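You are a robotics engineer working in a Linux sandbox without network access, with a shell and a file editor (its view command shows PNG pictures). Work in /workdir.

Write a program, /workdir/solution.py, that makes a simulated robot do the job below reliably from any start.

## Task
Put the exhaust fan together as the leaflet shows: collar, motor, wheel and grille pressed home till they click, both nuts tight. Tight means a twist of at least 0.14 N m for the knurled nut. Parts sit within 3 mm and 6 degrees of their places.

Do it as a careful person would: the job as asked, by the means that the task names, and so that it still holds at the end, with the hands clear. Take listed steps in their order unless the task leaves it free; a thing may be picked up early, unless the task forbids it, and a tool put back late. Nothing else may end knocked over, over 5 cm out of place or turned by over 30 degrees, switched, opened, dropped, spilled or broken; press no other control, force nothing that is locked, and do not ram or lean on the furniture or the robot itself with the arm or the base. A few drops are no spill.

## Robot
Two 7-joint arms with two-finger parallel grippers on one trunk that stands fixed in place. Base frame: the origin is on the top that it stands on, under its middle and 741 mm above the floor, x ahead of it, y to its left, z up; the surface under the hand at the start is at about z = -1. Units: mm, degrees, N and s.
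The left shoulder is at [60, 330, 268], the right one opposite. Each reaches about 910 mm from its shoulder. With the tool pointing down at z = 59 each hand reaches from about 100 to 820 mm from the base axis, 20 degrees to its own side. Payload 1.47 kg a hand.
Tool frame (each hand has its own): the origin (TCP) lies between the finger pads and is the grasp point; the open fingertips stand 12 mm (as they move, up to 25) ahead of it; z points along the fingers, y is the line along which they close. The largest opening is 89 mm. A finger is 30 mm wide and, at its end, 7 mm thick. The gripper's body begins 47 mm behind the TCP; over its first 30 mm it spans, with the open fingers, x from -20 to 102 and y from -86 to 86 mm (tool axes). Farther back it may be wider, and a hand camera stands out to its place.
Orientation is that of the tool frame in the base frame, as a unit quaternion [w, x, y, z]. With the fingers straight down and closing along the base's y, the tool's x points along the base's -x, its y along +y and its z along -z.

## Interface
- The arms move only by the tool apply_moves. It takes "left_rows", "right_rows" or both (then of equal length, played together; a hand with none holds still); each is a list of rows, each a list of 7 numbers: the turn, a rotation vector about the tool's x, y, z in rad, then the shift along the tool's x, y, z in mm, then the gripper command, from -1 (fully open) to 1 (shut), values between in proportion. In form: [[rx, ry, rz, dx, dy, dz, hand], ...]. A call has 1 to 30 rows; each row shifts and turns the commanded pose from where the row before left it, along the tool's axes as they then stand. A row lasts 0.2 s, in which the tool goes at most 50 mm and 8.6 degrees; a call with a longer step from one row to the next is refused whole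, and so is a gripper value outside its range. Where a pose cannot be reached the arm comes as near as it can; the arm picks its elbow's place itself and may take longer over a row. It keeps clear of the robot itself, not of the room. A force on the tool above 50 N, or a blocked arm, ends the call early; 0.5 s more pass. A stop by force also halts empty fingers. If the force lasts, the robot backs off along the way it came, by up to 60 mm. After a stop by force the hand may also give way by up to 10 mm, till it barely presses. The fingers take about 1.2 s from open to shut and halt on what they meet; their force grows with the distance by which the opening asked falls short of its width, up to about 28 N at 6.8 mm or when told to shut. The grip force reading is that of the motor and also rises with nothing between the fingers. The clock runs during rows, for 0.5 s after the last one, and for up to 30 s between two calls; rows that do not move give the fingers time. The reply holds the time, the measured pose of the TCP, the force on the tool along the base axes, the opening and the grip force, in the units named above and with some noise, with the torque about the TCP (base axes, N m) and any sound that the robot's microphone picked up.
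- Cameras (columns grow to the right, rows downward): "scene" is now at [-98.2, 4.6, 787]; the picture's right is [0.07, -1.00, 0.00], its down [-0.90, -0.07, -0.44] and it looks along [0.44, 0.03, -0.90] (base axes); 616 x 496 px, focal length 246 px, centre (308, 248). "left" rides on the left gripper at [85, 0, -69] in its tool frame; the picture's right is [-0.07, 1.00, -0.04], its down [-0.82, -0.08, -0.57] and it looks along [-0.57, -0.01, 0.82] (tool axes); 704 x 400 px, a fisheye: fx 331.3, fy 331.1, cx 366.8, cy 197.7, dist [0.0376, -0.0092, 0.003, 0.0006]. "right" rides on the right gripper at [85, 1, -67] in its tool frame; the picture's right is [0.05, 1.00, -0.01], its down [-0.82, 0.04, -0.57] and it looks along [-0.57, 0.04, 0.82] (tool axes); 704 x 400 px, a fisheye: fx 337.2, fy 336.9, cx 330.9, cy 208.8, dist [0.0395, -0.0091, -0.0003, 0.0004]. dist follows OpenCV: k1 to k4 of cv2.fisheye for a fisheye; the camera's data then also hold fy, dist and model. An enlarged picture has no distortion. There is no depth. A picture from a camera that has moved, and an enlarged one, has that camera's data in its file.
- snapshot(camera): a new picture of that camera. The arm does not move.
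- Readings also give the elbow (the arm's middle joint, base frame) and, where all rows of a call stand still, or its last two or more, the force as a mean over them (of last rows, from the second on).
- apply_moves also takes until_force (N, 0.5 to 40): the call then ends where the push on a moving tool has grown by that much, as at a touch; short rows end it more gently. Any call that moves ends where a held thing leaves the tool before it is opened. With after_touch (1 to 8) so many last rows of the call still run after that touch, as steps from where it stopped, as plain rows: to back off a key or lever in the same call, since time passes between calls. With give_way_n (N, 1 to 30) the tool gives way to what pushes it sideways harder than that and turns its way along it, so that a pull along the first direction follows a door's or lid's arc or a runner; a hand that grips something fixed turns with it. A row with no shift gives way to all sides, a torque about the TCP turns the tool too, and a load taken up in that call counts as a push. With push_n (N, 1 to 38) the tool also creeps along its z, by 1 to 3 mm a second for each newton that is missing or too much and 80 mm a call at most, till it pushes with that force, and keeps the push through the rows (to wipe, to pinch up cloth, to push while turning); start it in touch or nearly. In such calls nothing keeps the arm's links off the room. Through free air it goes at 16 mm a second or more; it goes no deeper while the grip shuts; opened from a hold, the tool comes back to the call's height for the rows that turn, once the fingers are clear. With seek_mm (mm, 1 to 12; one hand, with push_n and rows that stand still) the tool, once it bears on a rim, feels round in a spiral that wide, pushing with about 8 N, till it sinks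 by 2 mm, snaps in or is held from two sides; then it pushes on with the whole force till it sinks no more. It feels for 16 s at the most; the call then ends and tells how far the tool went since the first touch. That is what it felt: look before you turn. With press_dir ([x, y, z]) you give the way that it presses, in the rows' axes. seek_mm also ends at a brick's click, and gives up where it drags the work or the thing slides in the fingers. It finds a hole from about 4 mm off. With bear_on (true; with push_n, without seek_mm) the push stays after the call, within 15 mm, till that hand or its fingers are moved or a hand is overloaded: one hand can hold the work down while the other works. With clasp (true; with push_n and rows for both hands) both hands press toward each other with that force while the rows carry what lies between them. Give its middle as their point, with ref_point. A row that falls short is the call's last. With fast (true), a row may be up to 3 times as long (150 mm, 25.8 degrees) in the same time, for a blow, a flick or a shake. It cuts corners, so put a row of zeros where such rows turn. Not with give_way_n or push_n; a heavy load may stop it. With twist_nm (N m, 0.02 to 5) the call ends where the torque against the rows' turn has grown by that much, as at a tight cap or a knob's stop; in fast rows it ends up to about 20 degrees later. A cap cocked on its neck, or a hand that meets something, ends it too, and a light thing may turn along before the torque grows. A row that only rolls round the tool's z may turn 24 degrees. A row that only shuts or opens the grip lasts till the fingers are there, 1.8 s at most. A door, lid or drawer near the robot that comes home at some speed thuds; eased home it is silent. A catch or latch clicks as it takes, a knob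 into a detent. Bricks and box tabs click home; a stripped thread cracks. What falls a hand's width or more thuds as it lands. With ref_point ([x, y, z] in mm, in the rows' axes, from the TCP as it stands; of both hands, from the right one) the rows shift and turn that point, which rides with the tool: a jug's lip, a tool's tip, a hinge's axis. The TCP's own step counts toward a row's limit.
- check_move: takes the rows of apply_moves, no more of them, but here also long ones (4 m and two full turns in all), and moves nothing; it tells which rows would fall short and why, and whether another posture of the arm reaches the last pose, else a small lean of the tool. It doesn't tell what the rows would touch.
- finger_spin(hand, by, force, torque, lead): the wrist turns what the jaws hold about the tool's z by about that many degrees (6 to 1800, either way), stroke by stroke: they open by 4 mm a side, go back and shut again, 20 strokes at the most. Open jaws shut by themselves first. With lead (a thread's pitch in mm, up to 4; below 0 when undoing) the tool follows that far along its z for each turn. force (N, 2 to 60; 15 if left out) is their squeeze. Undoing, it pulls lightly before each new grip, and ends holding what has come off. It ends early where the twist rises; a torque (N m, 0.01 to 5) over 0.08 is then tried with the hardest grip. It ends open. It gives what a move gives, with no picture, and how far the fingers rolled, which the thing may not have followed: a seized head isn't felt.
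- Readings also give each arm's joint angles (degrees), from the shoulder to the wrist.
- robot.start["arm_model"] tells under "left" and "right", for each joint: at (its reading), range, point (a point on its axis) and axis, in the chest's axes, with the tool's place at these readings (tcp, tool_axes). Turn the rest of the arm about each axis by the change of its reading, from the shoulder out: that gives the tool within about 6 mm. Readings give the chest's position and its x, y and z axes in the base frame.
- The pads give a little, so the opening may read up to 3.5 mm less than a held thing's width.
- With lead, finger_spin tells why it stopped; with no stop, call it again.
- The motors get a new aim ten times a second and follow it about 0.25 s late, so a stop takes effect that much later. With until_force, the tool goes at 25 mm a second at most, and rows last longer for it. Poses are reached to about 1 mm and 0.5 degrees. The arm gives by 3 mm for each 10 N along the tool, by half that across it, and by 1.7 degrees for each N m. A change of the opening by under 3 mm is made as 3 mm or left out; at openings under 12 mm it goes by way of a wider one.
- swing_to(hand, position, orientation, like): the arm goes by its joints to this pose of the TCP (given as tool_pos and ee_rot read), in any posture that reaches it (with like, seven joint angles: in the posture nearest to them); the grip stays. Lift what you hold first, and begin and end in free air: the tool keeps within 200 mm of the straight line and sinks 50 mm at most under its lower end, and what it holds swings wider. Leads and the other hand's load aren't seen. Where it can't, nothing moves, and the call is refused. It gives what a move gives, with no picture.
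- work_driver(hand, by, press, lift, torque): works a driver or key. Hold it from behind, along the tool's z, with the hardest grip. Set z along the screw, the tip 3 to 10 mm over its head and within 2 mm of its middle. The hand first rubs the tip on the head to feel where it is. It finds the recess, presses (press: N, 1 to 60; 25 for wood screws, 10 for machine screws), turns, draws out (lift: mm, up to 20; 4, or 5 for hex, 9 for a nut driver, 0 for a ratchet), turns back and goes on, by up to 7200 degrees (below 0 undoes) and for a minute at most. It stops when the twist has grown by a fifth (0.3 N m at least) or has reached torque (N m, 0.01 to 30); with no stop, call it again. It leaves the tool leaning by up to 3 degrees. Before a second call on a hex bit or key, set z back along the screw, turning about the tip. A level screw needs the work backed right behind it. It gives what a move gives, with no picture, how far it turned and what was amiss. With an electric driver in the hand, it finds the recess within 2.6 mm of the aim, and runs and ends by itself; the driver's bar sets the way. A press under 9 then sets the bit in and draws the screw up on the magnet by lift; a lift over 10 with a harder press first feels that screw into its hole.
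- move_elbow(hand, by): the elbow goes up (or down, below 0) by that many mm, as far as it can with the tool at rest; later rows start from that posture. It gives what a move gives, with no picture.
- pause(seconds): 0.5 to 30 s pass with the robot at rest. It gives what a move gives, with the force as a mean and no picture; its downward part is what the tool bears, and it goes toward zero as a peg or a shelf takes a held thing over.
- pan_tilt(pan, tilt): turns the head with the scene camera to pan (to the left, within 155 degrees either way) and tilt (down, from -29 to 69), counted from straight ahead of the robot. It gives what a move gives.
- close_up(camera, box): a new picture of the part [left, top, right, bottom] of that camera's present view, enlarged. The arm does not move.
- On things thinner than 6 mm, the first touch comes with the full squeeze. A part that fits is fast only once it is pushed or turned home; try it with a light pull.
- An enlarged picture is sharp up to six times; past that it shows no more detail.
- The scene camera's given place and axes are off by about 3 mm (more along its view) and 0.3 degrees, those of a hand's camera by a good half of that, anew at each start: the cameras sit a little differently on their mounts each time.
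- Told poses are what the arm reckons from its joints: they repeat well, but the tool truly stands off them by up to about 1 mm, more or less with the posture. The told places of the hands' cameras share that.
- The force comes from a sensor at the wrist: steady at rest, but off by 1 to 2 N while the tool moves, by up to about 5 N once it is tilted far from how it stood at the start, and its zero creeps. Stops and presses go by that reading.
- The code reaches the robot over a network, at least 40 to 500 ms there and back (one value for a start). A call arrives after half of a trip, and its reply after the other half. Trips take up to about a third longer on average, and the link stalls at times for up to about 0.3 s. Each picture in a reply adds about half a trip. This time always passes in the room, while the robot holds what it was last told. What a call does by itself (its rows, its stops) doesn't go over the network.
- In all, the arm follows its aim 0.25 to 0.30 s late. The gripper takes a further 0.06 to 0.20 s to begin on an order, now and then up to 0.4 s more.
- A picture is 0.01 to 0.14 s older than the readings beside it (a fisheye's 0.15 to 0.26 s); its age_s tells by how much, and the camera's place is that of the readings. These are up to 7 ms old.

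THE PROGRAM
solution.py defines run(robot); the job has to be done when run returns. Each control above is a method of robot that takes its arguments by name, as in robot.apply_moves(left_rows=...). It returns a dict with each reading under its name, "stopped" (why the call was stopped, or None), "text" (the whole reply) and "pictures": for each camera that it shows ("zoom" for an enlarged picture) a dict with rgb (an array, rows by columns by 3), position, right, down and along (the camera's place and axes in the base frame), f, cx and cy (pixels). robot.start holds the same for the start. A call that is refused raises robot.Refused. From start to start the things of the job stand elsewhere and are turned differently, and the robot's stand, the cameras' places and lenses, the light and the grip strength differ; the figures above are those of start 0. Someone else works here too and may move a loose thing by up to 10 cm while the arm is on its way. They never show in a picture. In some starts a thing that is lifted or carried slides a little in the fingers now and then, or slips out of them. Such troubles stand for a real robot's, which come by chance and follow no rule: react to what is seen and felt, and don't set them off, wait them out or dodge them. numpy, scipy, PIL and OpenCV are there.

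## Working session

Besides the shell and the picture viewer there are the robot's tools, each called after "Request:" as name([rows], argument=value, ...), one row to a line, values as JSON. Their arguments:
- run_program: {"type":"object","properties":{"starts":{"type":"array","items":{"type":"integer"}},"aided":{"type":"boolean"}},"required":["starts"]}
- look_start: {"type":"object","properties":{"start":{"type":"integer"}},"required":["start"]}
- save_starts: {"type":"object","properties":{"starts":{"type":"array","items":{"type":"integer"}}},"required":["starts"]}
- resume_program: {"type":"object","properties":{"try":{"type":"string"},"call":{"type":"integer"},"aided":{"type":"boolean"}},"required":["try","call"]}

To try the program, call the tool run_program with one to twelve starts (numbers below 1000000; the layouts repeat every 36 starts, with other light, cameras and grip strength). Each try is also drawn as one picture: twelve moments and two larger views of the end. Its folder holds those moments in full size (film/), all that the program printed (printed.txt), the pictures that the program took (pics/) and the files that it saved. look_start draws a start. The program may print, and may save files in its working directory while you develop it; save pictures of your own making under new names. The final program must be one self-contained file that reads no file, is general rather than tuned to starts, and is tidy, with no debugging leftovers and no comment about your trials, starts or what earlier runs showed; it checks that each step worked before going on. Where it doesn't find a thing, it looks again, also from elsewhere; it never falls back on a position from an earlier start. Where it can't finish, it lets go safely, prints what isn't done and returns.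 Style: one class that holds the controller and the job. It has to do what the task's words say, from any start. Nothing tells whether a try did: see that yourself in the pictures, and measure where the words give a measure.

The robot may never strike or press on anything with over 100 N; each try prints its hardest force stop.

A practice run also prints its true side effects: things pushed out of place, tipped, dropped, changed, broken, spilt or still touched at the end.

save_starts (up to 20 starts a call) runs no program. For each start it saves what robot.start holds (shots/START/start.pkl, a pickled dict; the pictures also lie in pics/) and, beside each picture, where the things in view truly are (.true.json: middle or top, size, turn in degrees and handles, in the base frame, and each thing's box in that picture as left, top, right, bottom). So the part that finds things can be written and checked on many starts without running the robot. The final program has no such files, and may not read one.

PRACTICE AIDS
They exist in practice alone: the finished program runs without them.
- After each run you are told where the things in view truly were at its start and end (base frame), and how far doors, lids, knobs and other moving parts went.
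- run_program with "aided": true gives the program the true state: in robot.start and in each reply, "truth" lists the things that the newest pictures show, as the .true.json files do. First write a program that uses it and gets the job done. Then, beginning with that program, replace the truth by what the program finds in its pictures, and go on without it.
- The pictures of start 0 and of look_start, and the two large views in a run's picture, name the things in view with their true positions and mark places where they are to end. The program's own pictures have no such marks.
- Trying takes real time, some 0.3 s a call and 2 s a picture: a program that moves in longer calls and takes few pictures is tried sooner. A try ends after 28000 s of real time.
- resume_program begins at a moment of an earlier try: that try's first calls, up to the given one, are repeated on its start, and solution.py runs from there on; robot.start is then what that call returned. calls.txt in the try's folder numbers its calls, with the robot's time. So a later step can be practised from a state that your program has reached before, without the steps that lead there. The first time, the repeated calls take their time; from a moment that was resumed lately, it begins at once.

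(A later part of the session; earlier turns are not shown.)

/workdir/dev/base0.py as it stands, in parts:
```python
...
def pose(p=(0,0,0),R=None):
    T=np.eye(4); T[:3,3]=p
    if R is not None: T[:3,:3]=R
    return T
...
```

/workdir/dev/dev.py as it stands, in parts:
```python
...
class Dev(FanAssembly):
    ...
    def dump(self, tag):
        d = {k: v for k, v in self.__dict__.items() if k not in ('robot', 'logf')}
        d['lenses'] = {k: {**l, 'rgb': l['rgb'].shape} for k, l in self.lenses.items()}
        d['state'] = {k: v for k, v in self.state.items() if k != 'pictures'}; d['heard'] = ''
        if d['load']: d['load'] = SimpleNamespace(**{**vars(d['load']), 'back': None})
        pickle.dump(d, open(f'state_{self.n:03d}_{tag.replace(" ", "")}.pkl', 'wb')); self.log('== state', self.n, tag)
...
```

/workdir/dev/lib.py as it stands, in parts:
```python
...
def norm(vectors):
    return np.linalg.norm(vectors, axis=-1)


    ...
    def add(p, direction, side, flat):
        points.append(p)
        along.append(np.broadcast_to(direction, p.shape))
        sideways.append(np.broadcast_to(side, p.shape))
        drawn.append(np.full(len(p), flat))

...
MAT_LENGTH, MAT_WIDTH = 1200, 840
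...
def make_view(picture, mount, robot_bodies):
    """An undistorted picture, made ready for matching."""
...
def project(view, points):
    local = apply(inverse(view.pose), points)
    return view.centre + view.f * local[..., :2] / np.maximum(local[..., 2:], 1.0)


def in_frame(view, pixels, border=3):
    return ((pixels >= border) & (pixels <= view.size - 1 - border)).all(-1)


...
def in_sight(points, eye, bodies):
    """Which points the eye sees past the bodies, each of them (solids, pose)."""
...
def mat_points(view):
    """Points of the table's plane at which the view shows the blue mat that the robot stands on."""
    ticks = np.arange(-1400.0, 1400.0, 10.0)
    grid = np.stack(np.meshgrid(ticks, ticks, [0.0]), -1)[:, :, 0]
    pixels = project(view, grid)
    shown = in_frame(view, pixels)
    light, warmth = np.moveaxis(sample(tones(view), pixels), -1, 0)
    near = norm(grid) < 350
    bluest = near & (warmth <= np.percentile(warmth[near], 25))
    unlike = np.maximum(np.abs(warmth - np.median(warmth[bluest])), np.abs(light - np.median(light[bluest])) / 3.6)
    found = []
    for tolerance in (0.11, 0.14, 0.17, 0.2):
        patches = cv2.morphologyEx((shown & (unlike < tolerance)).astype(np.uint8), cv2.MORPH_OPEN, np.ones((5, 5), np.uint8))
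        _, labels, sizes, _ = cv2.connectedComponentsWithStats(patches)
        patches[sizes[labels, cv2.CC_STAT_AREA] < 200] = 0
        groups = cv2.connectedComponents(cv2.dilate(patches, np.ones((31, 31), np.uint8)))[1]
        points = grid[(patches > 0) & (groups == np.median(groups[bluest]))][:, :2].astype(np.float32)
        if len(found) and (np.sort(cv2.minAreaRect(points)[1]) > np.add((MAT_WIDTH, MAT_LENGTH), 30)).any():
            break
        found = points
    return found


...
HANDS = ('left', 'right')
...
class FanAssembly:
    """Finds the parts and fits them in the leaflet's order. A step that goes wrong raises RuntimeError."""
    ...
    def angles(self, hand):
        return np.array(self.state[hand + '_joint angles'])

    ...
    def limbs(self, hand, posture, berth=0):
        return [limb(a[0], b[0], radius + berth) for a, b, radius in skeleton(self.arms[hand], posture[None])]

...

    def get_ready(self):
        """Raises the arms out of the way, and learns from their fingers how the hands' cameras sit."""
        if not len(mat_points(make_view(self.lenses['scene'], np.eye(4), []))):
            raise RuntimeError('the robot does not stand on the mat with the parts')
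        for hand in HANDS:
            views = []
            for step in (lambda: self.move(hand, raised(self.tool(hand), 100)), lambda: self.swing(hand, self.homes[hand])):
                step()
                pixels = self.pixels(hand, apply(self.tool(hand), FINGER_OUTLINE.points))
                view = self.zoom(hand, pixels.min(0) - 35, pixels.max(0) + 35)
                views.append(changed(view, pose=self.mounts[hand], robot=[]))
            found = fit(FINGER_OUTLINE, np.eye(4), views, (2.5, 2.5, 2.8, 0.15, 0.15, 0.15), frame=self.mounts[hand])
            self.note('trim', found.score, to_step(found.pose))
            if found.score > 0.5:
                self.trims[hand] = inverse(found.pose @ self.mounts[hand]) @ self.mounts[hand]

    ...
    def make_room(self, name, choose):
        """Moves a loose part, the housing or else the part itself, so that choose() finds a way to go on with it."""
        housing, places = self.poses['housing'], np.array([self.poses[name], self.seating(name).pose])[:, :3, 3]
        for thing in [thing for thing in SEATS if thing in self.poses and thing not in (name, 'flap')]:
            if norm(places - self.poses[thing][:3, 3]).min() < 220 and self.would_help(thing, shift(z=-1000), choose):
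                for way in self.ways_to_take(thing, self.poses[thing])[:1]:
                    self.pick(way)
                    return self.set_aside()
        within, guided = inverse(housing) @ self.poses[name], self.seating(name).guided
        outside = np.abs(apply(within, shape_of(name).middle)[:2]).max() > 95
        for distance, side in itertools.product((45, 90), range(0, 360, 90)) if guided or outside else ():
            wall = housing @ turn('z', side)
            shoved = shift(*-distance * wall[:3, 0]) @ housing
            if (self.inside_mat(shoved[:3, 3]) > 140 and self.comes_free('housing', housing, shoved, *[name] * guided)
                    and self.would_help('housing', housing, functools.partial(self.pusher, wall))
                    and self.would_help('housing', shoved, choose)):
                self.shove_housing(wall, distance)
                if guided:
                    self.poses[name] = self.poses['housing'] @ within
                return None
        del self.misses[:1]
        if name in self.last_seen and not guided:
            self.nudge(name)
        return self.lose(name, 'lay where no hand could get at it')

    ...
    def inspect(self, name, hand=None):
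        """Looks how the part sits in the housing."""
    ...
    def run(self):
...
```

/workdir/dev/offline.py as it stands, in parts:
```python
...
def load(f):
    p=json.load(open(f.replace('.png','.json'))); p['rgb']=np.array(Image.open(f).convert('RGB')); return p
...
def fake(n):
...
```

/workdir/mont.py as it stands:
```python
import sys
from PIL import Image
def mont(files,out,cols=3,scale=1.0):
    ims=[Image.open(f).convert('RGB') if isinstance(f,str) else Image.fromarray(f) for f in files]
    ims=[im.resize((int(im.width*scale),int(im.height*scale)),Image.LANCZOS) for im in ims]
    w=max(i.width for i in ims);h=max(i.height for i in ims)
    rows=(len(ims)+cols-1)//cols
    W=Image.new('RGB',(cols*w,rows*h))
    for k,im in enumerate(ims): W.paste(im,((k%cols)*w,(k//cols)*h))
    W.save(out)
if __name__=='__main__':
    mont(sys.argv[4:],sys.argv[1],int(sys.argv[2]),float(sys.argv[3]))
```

Request:
save_starts(starts=[1020,1021,1022,1023,1024,1025,1026,1027,1028,1029,1030,1031,1032,1033,1034,1035,1036,1037,1038,1039])

```text
shots/1020: start.pkl, pics/000_scene.true.json, pics/000_right.true.json, pics/000_left.true.json
shots/1021: start.pkl, pics/000_scene.true.json, pics/000_right.true.json, pics/000_left.true.json
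shots/1022: start.pkl, pics/000_scene.true.json, pics/000_right.true.json, pics/000_left.true.json
shots/1023: start.pkl, pics/000_scene.true.json, pics/000_right.true.json, pics/000_left.true.json
shots/1024: start.pkl, pics/000_scene.true.json, pics/000_right.true.json, pics/000_left.true.json
shots/1025: start.pkl, pics/000_scene.true.json, pics/000_right.true.json, pics/000_left.true.json
shots/1026: start.pkl, pics/000_scene.true.json, pics/000_right.true.json, pics/000_left.true.json
shots/1027: start.pkl, pics/000_scene.true.json, pics/000_right.true.json, pics/000_left.true.json
shots/1028: start.pkl, pics/000_scene.true.json, pics/000_right.true.json, pics/000_left.true.json
shots/1029: start.pkl, pics/000_scene.true.json, pics/000_right.true.json, pics/000_left.true.json
shots/1030: start.pkl, pics/000_scene.true.json, pics/000_right.true.json, pics/000_left.true.json
shots/1031: start.pkl, pics/000_scene.true.json, pics/000_right.true.json, pics/000_left.true.json
shots/1032: start.pkl, pics/000_scene.true.json, pics/000_right.true.json, pics/000_left.true.json
shots/1033: start.pkl, pics/000_scene.true.json, pics/000_right.true.json, pics/000_left.true.json
shots/1034: start.pkl, pics/000_scene.true.json, pics/000_right.true.json, pics/000_left.true.json
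shots/1035: start.pkl, pics/000_scene.true.json, pics/000_right.true.json, pics/000_left.true.json
shots/1036: start.pkl, pics/000_scene.true.json, pics/000_right.true.json, pics/000_left.true.json
shots/1037: start.pkl, pics/000_scene.true.json, pics/000_right.true.json, pics/000_left.true.json
shots/1038: start.pkl, pics/000_scene.true.json, pics/000_right.true.json, pics/000_left.true.json
shots/1039: start.pkl, pics/000_scene.true.json, pics/000_right.true.json, pics/000_left.true.json
```

Request:
save_starts(starts=[1040,1041,1042,1043,1044,1045,1046,1047,1048,1049,1050,1051,1052,1053,1054,1055,1056,1057,1058,1059])

```text
shots/1040: start.pkl, pics/000_scene.true.json, pics/000_right.true.json, pics/000_left.true.json
shots/1041: start.pkl, pics/000_scene.true.json, pics/000_right.true.json, pics/000_left.true.json
shots/1042: start.pkl, pics/000_scene.true.json, pics/000_right.true.json, pics/000_left.true.json
shots/1043: start.pkl, pics/000_scene.true.json, pics/000_right.true.json, pics/000_left.true.json
shots/1044: start.pkl, pics/000_scene.true.json, pics/000_right.true.json, pics/000_left.true.json
shots/1045: start.pkl, pics/000_scene.true.json, pics/000_right.true.json, pics/000_left.true.json
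shots/1046: start.pkl, pics/000_scene.true.json, pics/000_right.true.json, pics/000_left.true.json
shots/1047: start.pkl, pics/000_scene.true.json, pics/000_right.true.json, pics/000_left.true.json
shots/1048: start.pkl, pics/000_scene.true.json, pics/000_right.true.json, pics/000_left.true.json
shots/1049: start.pkl, pics/000_scene.true.json, pics/000_right.true.json, pics/000_left.true.json
shots/1050: start.pkl, pics/000_scene.true.json, pics/000_right.true.json, pics/000_left.true.json
start 1051: the simulator could not run this start; take another
shots/1052: start.pkl, pics/000_scene.true.json, pics/000_right.true.json, pics/000_left.true.json
shots/1053: start.pkl, pics/000_scene.true.json, pics/000_right.true.json, pics/000_left.true.json
shots/1054: start.pkl, pics/000_scene.true.json, pics/000_right.true.json, pics/000_left.true.json
shots/1055: start.pkl, pics/000_scene.true.json, pics/000_right.true.json, pics/000_left.true.json
shots/1056: start.pkl, pics/000_scene.true.json, pics/000_right.true.json, pics/000_left.true.json
shots/1057: start.pkl, pics/000_scene.true.json, pics/000_right.true.json, pics/000_left.true.json
shots/1058: start.pkl, pics/000_scene.true.json, pics/000_right.true.json, pics/000_left.true.json
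shots/1059: start.pkl, pics/000_scene.true.json, pics/000_right.true.json, pics/000_left.true.json
```

Request:
save_starts(starts=[1060,1061,1062,1063,1064,1065,1066,1067,1068,1069,1070,1071,1072,1073,1074,1075,1076,1077,1078,1079])

```text
shots/1060: start.pkl, pics/000_scene.true.json, pics/000_right.true.json, pics/000_left.true.json
shots/1061: start.pkl, pics/000_scene.true.json, pics/000_right.true.json, pics/000_left.true.json
shots/1062: start.pkl, pics/000_scene.true.json, pics/000_right.true.json, pics/000_left.true.json
shots/1063: start.pkl, pics/000_scene.true.json, pics/000_right.true.json, pics/000_left.true.json
shots/1064: start.pkl, pics/000_scene.true.json, pics/000_right.true.json, pics/000_left.true.json
shots/1065: start.pkl, pics/000_scene.true.json, pics/000_right.true.json, pics/000_left.true.json
shots/1066: start.pkl, pics/000_scene.true.json, pics/000_right.true.json, pics/000_left.true.json
shots/1067: start.pkl, pics/000_scene.true.json, pics/000_right.true.json, pics/000_left.true.json
shots/1068: start.pkl, pics/000_scene.true.json, pics/000_right.true.json, pics/000_left.true.json
shots/1069: start.pkl, pics/000_scene.true.json, pics/000_right.true.json, pics/000_left.true.json
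shots/1070: start.pkl, pics/000_scene.true.json, pics/000_right.true.json, pics/000_left.true.json
shots/1071: start.pkl, pics/000_scene.true.json, pics/000_right.true.json, pics/000_left.true.json
shots/1072: start.pkl, pics/000_scene.true.json, pics/000_right.true.json, pics/000_left.true.json
shots/1073: start.pkl, pics/000_scene.true.json, pics/000_right.true.json, pics/000_left.true.json
shots/1074: start.pkl, pics/000_scene.true.json, pics/000_right.true.json, pics/000_left.true.json
shots/1075: start.pkl, pics/000_scene.true.json, pics/000_right.true.json, pics/000_left.true.json
shots/1076: start.pkl, pics/000_scene.true.json, pics/000_right.true.json, pics/000_left.true.json
shots/1077: start.pkl, pics/000_scene.true.json, pics/000_right.true.json, pics/000_left.true.json
shots/1078: start.pkl, pics/000_scene.true.json, pics/000_right.true.json, pics/000_left.true.json
shots/1079: start.pkl, pics/000_scene.true.json, pics/000_right.true.json, pics/000_left.true.json
```

Request:
save_starts(starts=[1080,1081,1082,1083,1084,1085,1086,1087,1088,1089,1090,1091,1092,1093,1094,1095,1096,1097,1098,1099])

```text
shots/1080: start.pkl, pics/000_scene.true.json, pics/000_right.true.json, pics/000_left.true.json
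shots/1081: start.pkl, pics/000_scene.true.json, pics/000_right.true.json, pics/000_left.true.json
shots/1082: start.pkl, pics/000_scene.true.json, pics/000_right.true.json, pics/000_left.true.json
shots/1083: start.pkl, pics/000_scene.true.json, pics/000_right.true.json, pics/000_left.true.json
shots/1084: start.pkl, pics/000_scene.true.json, pics/000_right.true.json, pics/000_left.true.json
shots/1085: start.pkl, pics/000_scene.true.json, pics/000_right.true.json, pics/000_left.true.json
shots/1086: start.pkl, pics/000_scene.true.json, pics/000_right.true.json, pics/000_left.true.json
shots/1087: start.pkl, pics/000_scene.true.json, pics/000_right.true.json, pics/000_left.true.json
shots/1088: start.pkl, pics/000_scene.true.json, pics/000_right.true.json, pics/000_left.true.json
shots/1089: start.pkl, pics/000_scene.true.json, pics/000_right.true.json, pics/000_left.true.json
shots/1090: start.pkl, pics/000_scene.true.json, pics/000_right.true.json, pics/000_left.true.json
shots/1091: start.pkl, pics/000_scene.true.json, pics/000_right.true.json, pics/000_left.true.json
shots/1092: start.pkl, pics/000_scene.true.json, pics/000_right.true.json, pics/000_left.true.json
shots/1093: start.pkl, pics/000_scene.true.json, pics/000_right.true.json, pics/000_left.true.json
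shots/1094: start.pkl, pics/000_scene.true.json, pics/000_right.true.json, pics/000_left.true.json
shots/1095: start.pkl, pics/000_scene.true.json, pics/000_right.true.json, pics/000_left.true.json
shots/1096: start.pkl, pics/000_scene.true.json, pics/000_right.true.json, pics/000_left.true.json
shots/1097: start.pkl, pics/000_scene.true.json, pics/000_right.true.json, pics/000_left.true.json
shots/1098: start.pkl, pics/000_scene.true.json, pics/000_right.true.json, pics/000_left.true.json
shots/1099: start.pkl, pics/000_scene.true.json, pics/000_right.true.json, pics/000_left.true.json
```

Request:
save_starts(starts=[1100,1101,1102,1103,1104,1105,1106,1107,1108,1109,1110,1111,1112,1113,1114,1115,1116,1117,1118,1119])

```text
shots/1100: start.pkl, pics/000_scene.true.json, pics/000_right.true.json, pics/000_left.true.json
shots/1101: start.pkl, pics/000_scene.true.json, pics/000_right.true.json, pics/000_left.true.json
shots/1102: start.pkl, pics/000_scene.true.json, pics/000_right.true.json, pics/000_left.true.json
shots/1103: start.pkl, pics/000_scene.true.json, pics/000_right.true.json, pics/000_left.true.json
shots/1104: start.pkl, pics/000_scene.true.json, pics/000_right.true.json, pics/000_left.true.json
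shots/1105: start.pkl, pics/000_scene.true.json, pics/000_right.true.json, pics/000_left.true.json
shots/1106: start.pkl, pics/000_scene.true.json, pics/000_right.true.json, pics/000_left.true.json
shots/1107: start.pkl, pics/000_scene.true.json, pics/000_right.true.json, pics/000_left.true.json
shots/1108: start.pkl, pics/000_scene.true.json, pics/000_right.true.json, pics/000_left.true.json
shots/1109: start.pkl, pics/000_scene.true.json, pics/000_right.true.json, pics/000_left.true.json
shots/1110: start.pkl, pics/000_scene.true.json, pics/000_right.true.json, pics/000_left.true.json
shots/1111: start.pkl, pics/000_scene.true.json, pics/000_right.true.json, pics/000_left.true.json
shots/1112: start.pkl, pics/000_scene.true.json, pics/000_right.true.json, pics/000_left.true.json
shots/1113: start.pkl, pics/000_scene.true.json, pics/000_right.true.json, pics/000_left.true.json
shots/1114: start.pkl, pics/000_scene.true.json, pics/000_right.true.json, pics/000_left.true.json
shots/1115: start.pkl, pics/000_scene.true.json, pics/000_right.true.json, pics/000_left.true.json
shots/1116: start.pkl, pics/000_scene.true.json, pics/000_right.true.json, pics/000_left.true.json
shots/1117: start.pkl, pics/000_scene.true.json, pics/000_right.true.json, pics/000_left.true.json
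shots/1118: start.pkl, pics/000_scene.true.json, pics/000_right.true.json, pics/000_left.true.json
shots/1119: start.pkl, pics/000_scene.true.json, pics/000_right.true.json, pics/000_left.true.json
```

```bash
cd /workdir && export OMP_NUM_THREADS=1; (python3 -m dev.t_sim 0 $(seq 1010 1064) > v/sim_a.txt 2>&1 & python3 -m dev.t_sim 0 $(seq 1065 1119) > v/sim_b.txt 2>&1; wait); cat v/sim_[ab].txt | grep "FAIL\|\[\|skip\|>.*>.*>\|Error"
```

```text
Still running in the background as job /tmp/bash_jobs.1000/7ea6be88c652 (pid 21651).
```

```bash
cd /workdir; grep -H "slipped out" runs/0[34]*/log.txt | grep RAISED | grep -v "04[234]_" | sed -E 's/runs.//; s/.log.txt: *RAISED in//; s/slipped out of the fingers [0-9.]*//; s/\].*/]/' | grep "wheel\|grille\|plate" 
```

```text
032_start68 swing_to the plate  [383.6  95.6 169.7]
033_start50 swing_to the wheel  [-150.3 -131.9  166.1]
033_start50 apply_moves the plate  [-358.1  604.7  129.8]
038_start80 apply_moves the wheel  [163.5 616.1 111.2]
039_start50 apply_moves the grille  [-428.  -161.5  116.1]
039_start91 apply_moves the plate  [259.  -54.1  89.2]
039_start91 apply_moves the plate  [266.2 -51.5  94.1]
039_start91 apply_moves the plate  [266.2 -51.6  67.8]
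039_start94 apply_moves the plate  [366.5 124.2 152.6]
039_start95 apply_moves the plate  [ 482.3 -322.2   70.6]
046_start152 apply_moves the plate  [ 453.4 -140.6   79.8]
```

```bash
sleep 575; cat /workdir/v/sim_[ab].txt | wc -l
```

```text
71
```

```bash
sleep 575; cat /workdir/v/sim_[ab].txt | wc -l
```

```text
100
```

```bash
cd /workdir; cat v/sim_[ab].txt | wc -l; cat v/sim_[ab].txt | grep "FAIL\|\[\|skip\|>.*>.*>\|Error" | sed 's/lay where no hand could get at it/NOHAND/g' | cut -c1-420; tail -n 3 v/sim_a.txt
```

```text
106
1022 ok cl9> cl1 fl5 [the flap cannot be fitted as it is held] [the flap cannot be fitted as it is held] ASIDE:flap fl5 ml3> ml1 wr2 pl0 nl6 nl5 gr1 (75s)
1032 ok cr13> [there is no free way for the right arm] ASIDE:collar cr12> cl1 fr5 ml1 wr2 pr0 nr5 nl3 gr1 (86s)
FileNotFoundError: [Errno 2] No such file or directory: '/workdir/shots/1051/start.pkl'
1065 ok [the collar NOHAND] NUDGE [the collar NOHAND] SHOVE45 cr13> cr4> cr1 fr5 ml1 wr2 pr0 nr9 nr5 gl1 (136s)
1066 skip
1073 FAIL  [no hand reaches the place] [no hand reaches the place] [no hand reaches the place] [no hand reaches the place] [no hand reaches the place] [no hand reaches the place] [no hand reaches the place] (0s)
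    st=pickle.load(open(f'/workdir/shots/{n}/start.pkl','rb'))
                   ~~~~^^^^^^^^^^^^^^^^^^^^^^^^^^^^^^^^^^^^^^
FileNotFoundError: [Errno 2] No such file or directory: '/workdir/shots/1051/start.pkl'
```

```bash
cd /workdir && python3 mont.py v/m.png 2 1 shots/1066/pics/000_scene.png shots/1073/pics/000_scene.png shots/1030/pics/000_scene.png shots/1102/pics/000_scene.png shots/22/pics/000_scene.png shots/130/pics/000_scene.png; cat > dev/t17.py <<'E'
from dev.offline import *
for n in (1066,1073,1030,1102,22,130):
    try: j,P,t=fake(n)
    except Exception as e: print(n,e); continue
    print(n,t,len(j.mat) and cv2.minAreaRect(j.mat),{k:v[:2,3].round().tolist() for k,v in P.items()})
import os
for n in sorted(map(int,os.listdir('shots'))):
    if n<1000 or not os.path.exists(f'shots/{n}/start.pkl'): continue
    st=pickle.load(open(f'/workdir/shots/{n}/start.pkl','rb'))
    m=mat_points(make_view(st['pictures']['scene'],np.eye(4),[]))
    s=np.sort(cv2.minAreaRect(m)[1]) if len(m) else np.zeros(2)
    if abs(s[0]-840)>80 or abs(s[1]-1200)>120: print(n,n%36,s.round())
E
python3 -m dev.t17
```

```text
1066 740.0 0 {'housing': [269.0, -134.0], 'flap': [386.0, -363.0], 'collar': [386.0, 38.0], 'motor': [209.0, 219.0], 'wheel': [304.0, 329.0], 'nut 1': [366.0, 176.0], 'nut 2': [213.0, -341.0], 'grille': [537.0, 320.0], 'block': [386.0, -363.0]}
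1073 740.0 ((325.0, -195.0), (1250.0, 890.0), 90.0) {'housing': [262.0, 54.0], 'collar': [-67.0, -51.0], 'motor': [25.0, 95.0], 'grille': [298.0, 324.0]}
1030 -6.0 ((528.3422241210938, -70.3096923828125), (837.3812866210938, 1203.9942626953125), 83.13630676269531) {'housing': [368.0, 123.0], 'flap': [138.0, 6.0], 'plate': [282.0, -133.0], 'collar': [539.0, 6.0], 'motor': [720.0, 183.0], 'wheel': [830.0, 88.0], 'nut 1': [677.0, 26.0], 'nut 2': [161.0, 179.0], 'grille': [822.0, -145.0], 'leaflet': [513.0, -281.0], 'block': [138.0, 6.0]}
1102 -7.0 ((522.326904296875, -51.732666015625), (838.8163452148438, 1204.9898681640625), 84.2894058227539) {'housing': [368.0, 123.0], 'flap': [138.0, 6.0], 'plate': [282.0, -133.0], 'collar': [539.0, 6.0], 'motor': [720.0, 183.0], 'wheel': [830.0, 88.0], 'nut 1': [677.0, 26.0], 'nut 2': [161.0, 179.0], 'grille': [822.0, -145.0], 'leaflet': [513.0, -281.0], 'block': [138.0, 6.0]}
22 740.0 0 {'housing': [269.0, -134.0], 'flap': [386.0, -363.0], 'collar': [386.0, 38.0], 'motor': [209.0, 219.0], 'wheel': [304.0, 329.0], 'nut 1': [366.0, 176.0], 'nut 2': [213.0, -341.0], 'grille': [537.0, 320.0], 'block': [386.0, -363.0]}
130 -7.0 ((536.6731567382812, -61.887451171875), (850.4170532226562, 1218.443603515625), 83.54118347167969) {'housing': [368.0, 123.0], 'flap': [138.0, 6.0], 'plate': [282.0, -133.0], 'collar': [539.0, 6.0], 'motor': [720.0, 183.0], 'wheel': [830.0, 88.0], 'nut 1': [677.0, 27.0], 'nut 2': [160.0, 179.0], 'grille': [822.0, -145.0], 'leaflet': [513.0, -281.0], 'block': [138.0, 6.0]}
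1022 14 [ 742. 1288.]
1038 30 [ 502. 1140.]
1066 22 [0. 0.]
1093 13 [ 674. 1201.]
```

View /workdir/v/m.png

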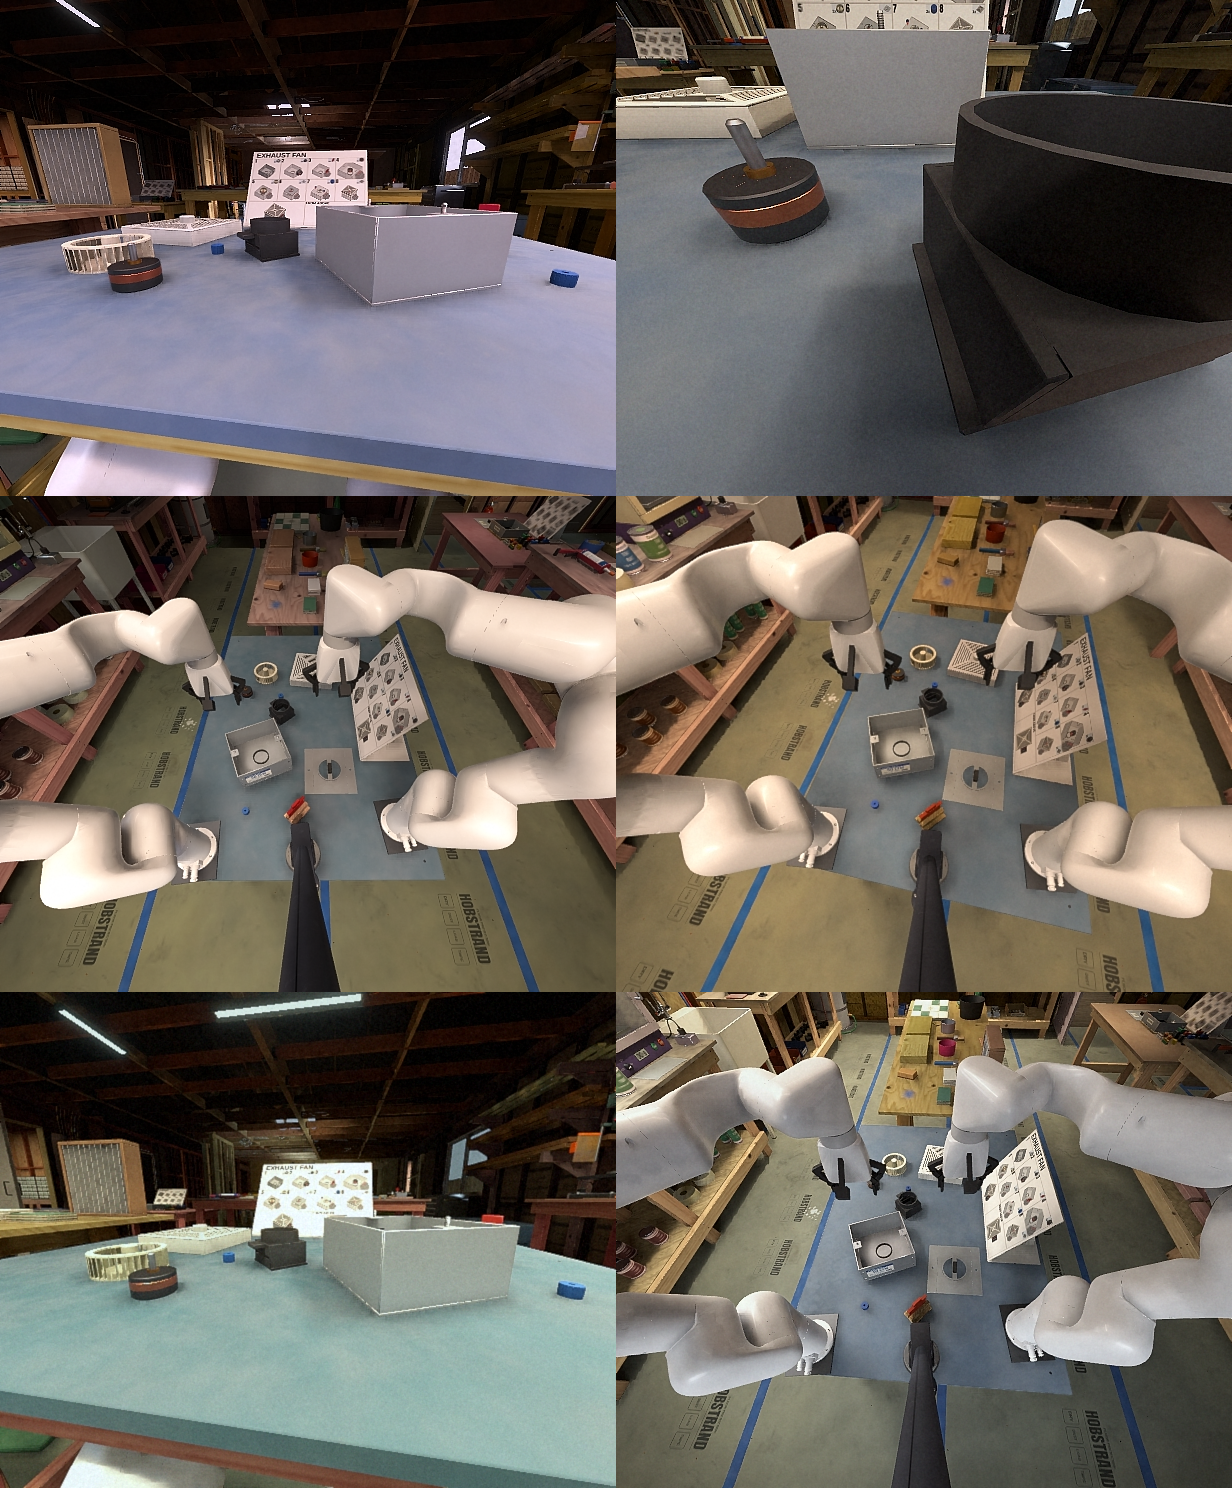

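```bash
cd /workdir && cat > dev/t17.py <<'E'
from dev.offline import *
import os
T=[]
for n in sorted(map(int,os.listdir('shots'))):
    if not os.path.exists(f'shots/{n}/start.pkl'): continue
    st=pickle.load(open(f'/workdir/shots/{n}/start.pkl','rb'))
    v=make_view(st['pictures']['scene'],np.eye(4),[]); m=mat_points(v)
    d=norm(m).min() if len(m) else -1
    fr=in_frame(v,project(v,np.array([[60,330,0],[60,-330,0],[0,0,0.]])))
    k=[k for k in st if 'pan' in k][0]
    if n in (22,1066,1073) or not fr.all(): print(n,st[k],st['left_tool_pos'],st['right_tool_pos'],d,fr)
    else: T.append([*st[k],d])
T=np.array(T); print(T.min(0),T.max(0),len(T))
E
python3 -m dev.t17; python3 mont.py v/m.png 3 0.8 shots/1022/pics/000_scene.png shots/1038/pics/000_scene.png shots/1093/pics/000_scene.png
```

```text
22 [0.9, 10.4] [549.5, 329.9, 357.3] [327.1, -329.4, 356.4] -1 [False False False]
1066 [-0.2, 14.0] [549.7, 329.9, 357.0] [327.5, -330.3, 357.0] -1 [False False False]
1073 [1.2, 42.8] [433.9, 330.0, 356.5] [327.1, -329.6, 356.9] 0.0 [ True  True  True]
[-17.9  54.8   0. ] [25.5 71.7 60. ] 192
```

View /workdir/v/m.png

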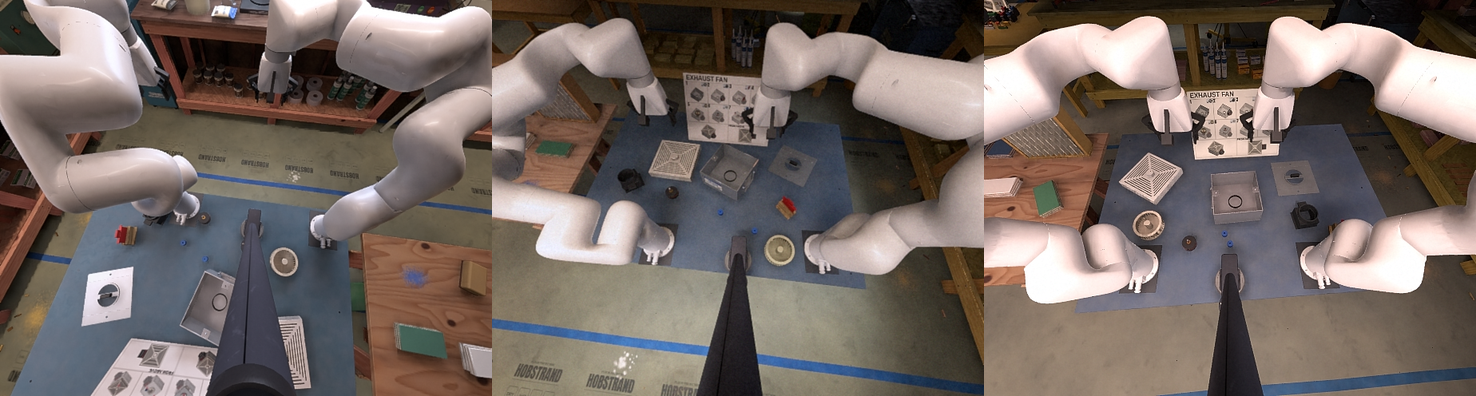

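```bash
cd /workdir && cat > dev/t17.py <<'E'
from dev.offline import *
import os
T=[]
for n in sorted(map(int,os.listdir('shots'))):
    if not os.path.exists(f'shots/{n}/start.pkl'): continue
    st=pickle.load(open(f'/workdir/shots/{n}/start.pkl','rb')); j=FanAssembly(SimpleNamespace(start=st))
    v=make_view(st['pictures']['scene'],np.eye(4),[]); m=mat_points(v)
    if not len(m): continue
    p=np.c_[m,np.zeros(len(m))]
    s=in_sight(p,v.pose[:3,3],[l for h in HANDS for l in j.limbs(h,j.angles(h),-20)]).mean()
    T.append((round(s,3),n))
    if n in (1038,1093,1022):
        im=v.rgb.copy(); u=project(v,p).astype(int); im[u[:,1],u[:,0]]=(0,255,0); Image.fromarray(im).save(f'v/mat{n}.png')
print([(float(a),b) for a,b in sorted(T)[:8]])
E
python3 -m dev.t17; python3 mont.py v/m.png 3 0.8 v/mat1022.png v/mat1038.png v/mat1093.png
```

```text
[(0.854, 1073), (0.975, 44), (0.976, 1113), (0.978, 1119), (0.979, 19), (0.98, 86), (0.98, 1063), (0.982, 39)]
```

View /workdir/v/m.png

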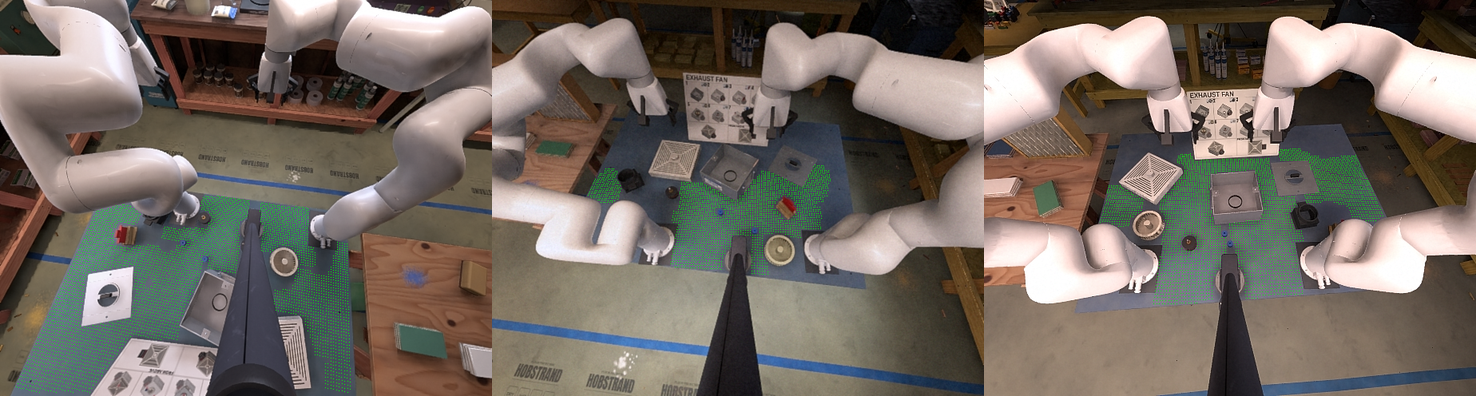

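```bash
cd /workdir && cat > dev/t17.py <<'E'
from dev.offline import *
import inspect
src=inspect.getsource(mat_points).replace("        if len(found) and (np.sort","        yield tolerance,points\n        if 0 and (np.sort").replace('mat_points','mp').replace('    return found\n','')
exec(src)
fs=[]
for n in (1038,1093):
    st=pickle.load(open(f'/workdir/shots/{n}/start.pkl','rb'))
    v=make_view(st['pictures']['scene'],np.eye(4),[])
    for t,m in mp(v):
        print(n,t,cv2.minAreaRect(m)[1]); p=np.c_[m,np.zeros(len(m))]
        if t>0.11:
            im=v.rgb.copy(); u=project(v,p).astype(int); im[u[:,1],u[:,0]]=(0,255,0); fs.append(f'v/mat{n}_{t}.png'); Image.fromarray(im).save(fs[-1])
import subprocess; subprocess.run(['python3','mont.py','v/m.png','3','0.7',*fs])
E
python3 -m dev.t17; cat dev/t_mat.py dev/first.py
```

```text
1038 0.11 (502.037109375, 1140.20849609375)
1038 0.14 (714.662353515625, 1252.660888671875)
1038 0.17 (1240.0, 830.0)
1038 0.2 (1224.419921875, 855.7025146484375)
1093 0.11 (674.1876831054688, 1201.03759765625)
1093 0.14 (772.6975708007812, 1239.4539794921875)
1093 0.17 (828.8267822265625, 1212.641357421875)
1093 0.2 (840.9517822265625, 1212.4356689453125)
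from t_survey import *
ims=[]
for f in sorted(glob.glob('/workdir/runs/008*/pics/006_scene.png'))+sorted(glob.glob('/workdir/shots/*/pics/000_scene.png')):
    p=load(f)
    if 'shots' in f: p=pickle.load(open(f.replace('pics/000_scene.png','start.pkl'),'rb'))['pictures']['scene']
    v=make_view(p,np.eye(4),[]); pts=mat_points(v)
    if not len(pts): print(f,'none'); continue
    r=cv2.minAreaRect(pts)
    print(f.split('/')[3],np.round(r[0]),np.round(r[1]),round(r[2]),end=' | ')
    im=v.rgb.copy(); b=np.c_[cv2.boxPoints(r),np.zeros(4)]
    e=np.concatenate([np.linspace(b[i],b[(i+1)%4],200) for i in range(4)]); uv=project(v,e)
    for u in uv[in_frame(v,uv)]: cv2.circle(im,tuple(u.astype(int)),2,(255,0,0),-1)
    ims.append(im)
mont(ims,'/workdir/v/a.png',8,.36)
from dev.offline import *
import os,re
def runs():
    R={}
    for d in sorted(glob.glob('/workdir/runs/0*_start*')):
        k=int(os.path.basename(d)[:3]); n=int(d.split('start')[-1])
        if k>=28 and os.path.exists(f'/workdir/shots/{n}') and glob.glob(d+'/state_*_collar_0.pkl'): R[n]=d
    return R
def truth_all(n):
    seen={}
    for c in ('scene','left','right'):
        f=f'/workdir/shots/{n}/pics/000_{c}.true.json'
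        if os.path.exists(f):
            for t in list(json.load(open(f)).values())[1]: seen[t['name'],tuple(t['centre'])]=t
    return list(seen.values())
def first(n,d):
    job=restore(sorted(glob.glob(d+'/state_*_collar_0.pkl'))[0])
    bodies=job.stands()
    for h in HANDS:
        bodies+=job.limbs(h,job.angles(h)); bodies.append((finger_solids(89)+palm_solids(89),job.tool(h)))
    groups=[]
    for f in sorted(glob.glob(d+'/pics/*_scene.png'))[1:3]:
        k=int(os.path.basename(f)[:3])
        if k>30: break
        job.mat=cv2.convexHull(np.r_[job.mat,mat_points(make_view(load(f),np.eye(4),[]))])[:,0]
        groups.append([make_view(load(f'{d}/pics/{k+i:03d}_zoom.png'),np.eye(4),bodies) for i in range(1,7)])
    tr=truth_all(n)
    return job,groups,(truth_poses(tr)[0] if any(t['name'] in TN for t in tr) else {})
```

View /workdir/v/m.png

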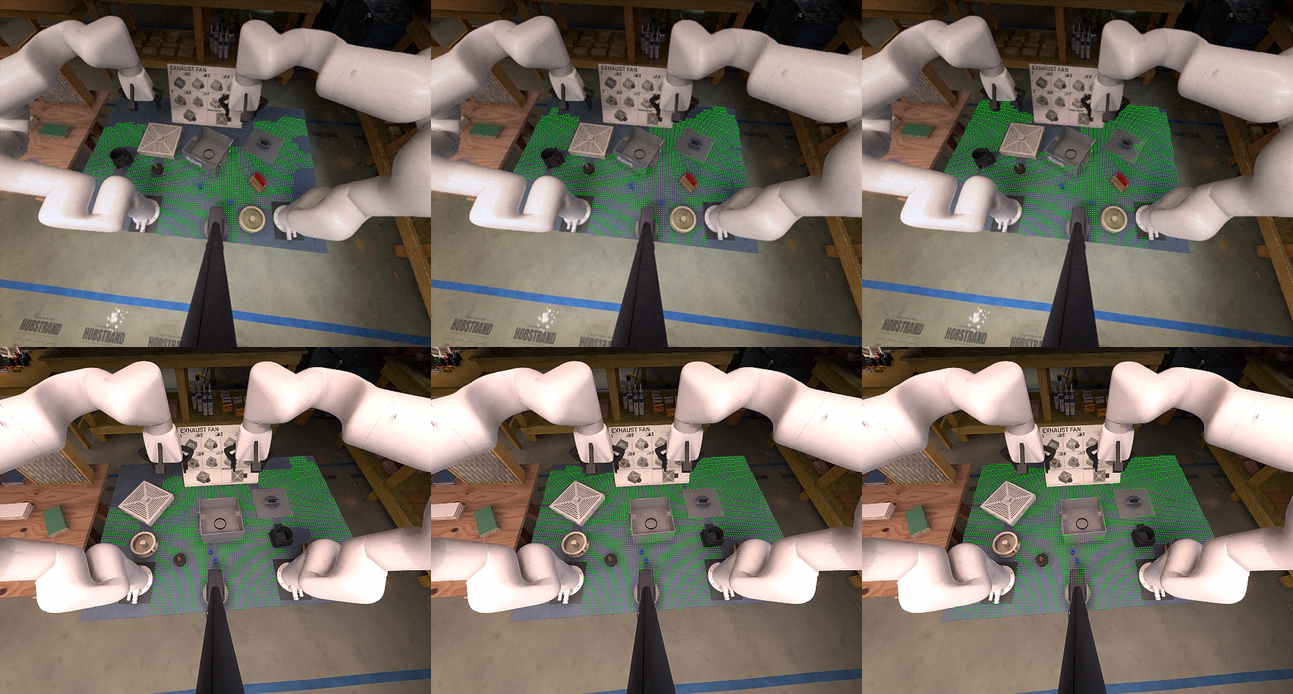

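```bash
cd /workdir && cat > dev/t17.py <<'E'
from dev.offline import *
import os
R={}
fs=sorted(glob.glob('shots/*/pics/000_scene.png'))+[f for d in sorted(glob.glob('runs/0[34]*')) for f in sorted(glob.glob(d+'/pics/*_scene.png'))[1:3]]
for f in fs:
    p=load(f)
    if 'shots' in f: p=pickle.load(open(f.replace('pics/000_scene.png','start.pkl'),'rb'))['pictures']['scene']
    m=mat_points(make_view(p,np.eye(4),[]))
    R[f]=np.sort(cv2.minAreaRect(m)[1]).round() if len(m) else np.zeros(2)
if len(sys.argv)>1: pickle.dump(R,open('v/mat_old.pkl','wb'))
else:
    O=pickle.load(open('v/mat_old.pkl','rb')); print(len(R))
    for f in R:
        if max(np.abs(R[f]-(840,1200)).max(),np.abs(O[f]-(840,1200)).max())>35: print(f.replace('pics/',''),O[f],R[f])
E
python3 -m dev.t17 old; python3 - <<'E'
from dev.ed import *
sub(V,'''        points = grid[(patches > 0) & (groups == np.median(groups[bluest]))][:, :2].astype(np.float32)
        if len(found) and (np.sort(cv2.minAreaRect(points)[1]) > np.add((MAT_WIDTH, MAT_LENGTH), 30)).any():
            break
        found = points
    return found
''','''        points = grid[(patches > 0) & (groups == np.median(groups[bluest]))][:, :2].astype(np.float32)
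        excess = np.sort(cv2.minAreaRect(points)[1]) - (MAT_WIDTH, MAT_LENGTH)
        found.append((np.maximum(-excess, 3 * (excess - 20)).clip(0).sum(), points))
    return min(found, key=lambda entry: entry[0])[1]
''')
sub(J,'''        if not len(mat_points(make_view(self.lenses['scene'], np.eye(4), []))):
            raise''','''        if not self.stands_on_mat():
            raise''')
sub(J,'''    def get_ready(self):''','''    def stands_on_mat(self):
        """Whether the head sees the mat around the robot, and the arms in front of it."""
        view = make_view(self.lenses['scene'], np.eye(4), [])
        points = np.pad(mat_points(view), ((0, 0), (0, 1)))
        arms = [link for hand in HANDS for link in self.limbs(hand, self.angles(hand), berth=-20)]
        return in_sight(points, view.pose[:3, 3], arms).sum() > 0.92 * len(points)

    def get_ready(self):''')
E
python3 -m dev.t17
```

```text
324
shots/1006/000_scene.png [ 835. 1140.] [ 835. 1140.]
shots/1022/000_scene.png [ 742. 1288.] [ 752. 1288.]
shots/1038/000_scene.png [ 502. 1140.] [ 856. 1224.]
shots/1058/000_scene.png [ 791. 1221.] [ 791. 1218.]
shots/1066/000_scene.png [0. 0.] [0. 0.]
shots/1073/000_scene.png [ 890. 1250.] [ 890. 1250.]
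shots/1093/000_scene.png [ 674. 1201.] [ 841. 1212.]
shots/1116/000_scene.png [ 847. 1113.] [ 847. 1113.]
shots/13/000_scene.png [ 722. 1279.] [ 835. 1209.]
shots/14/000_scene.png [ 690. 1293.] [ 690. 1293.]
shots/22/000_scene.png [0. 0.] [0. 0.]
shots/50/000_scene.png [ 791. 1225.] [ 791. 1205.]
shots/56/000_scene.png [ 620. 1200.] [ 763. 1232.]
shots/86/000_scene.png [ 692. 1256.] [ 710. 1248.]
runs/033_start14/013_scene.png [ 550. 1220.] [ 550. 1210.]
runs/033_start50/013_scene.png [ 560. 1230.] [ 560. 1200.]
runs/033_start86/013_scene.png [ 560. 1230.] [ 550. 1210.]
runs/038_start14/013_scene.png [ 550. 1220.] [ 550. 1210.]
runs/038_start50/013_scene.png [ 560. 1210.] [ 560. 1200.]
runs/039_start50/013_scene.png [ 560. 1210.] [ 560. 1200.]
```

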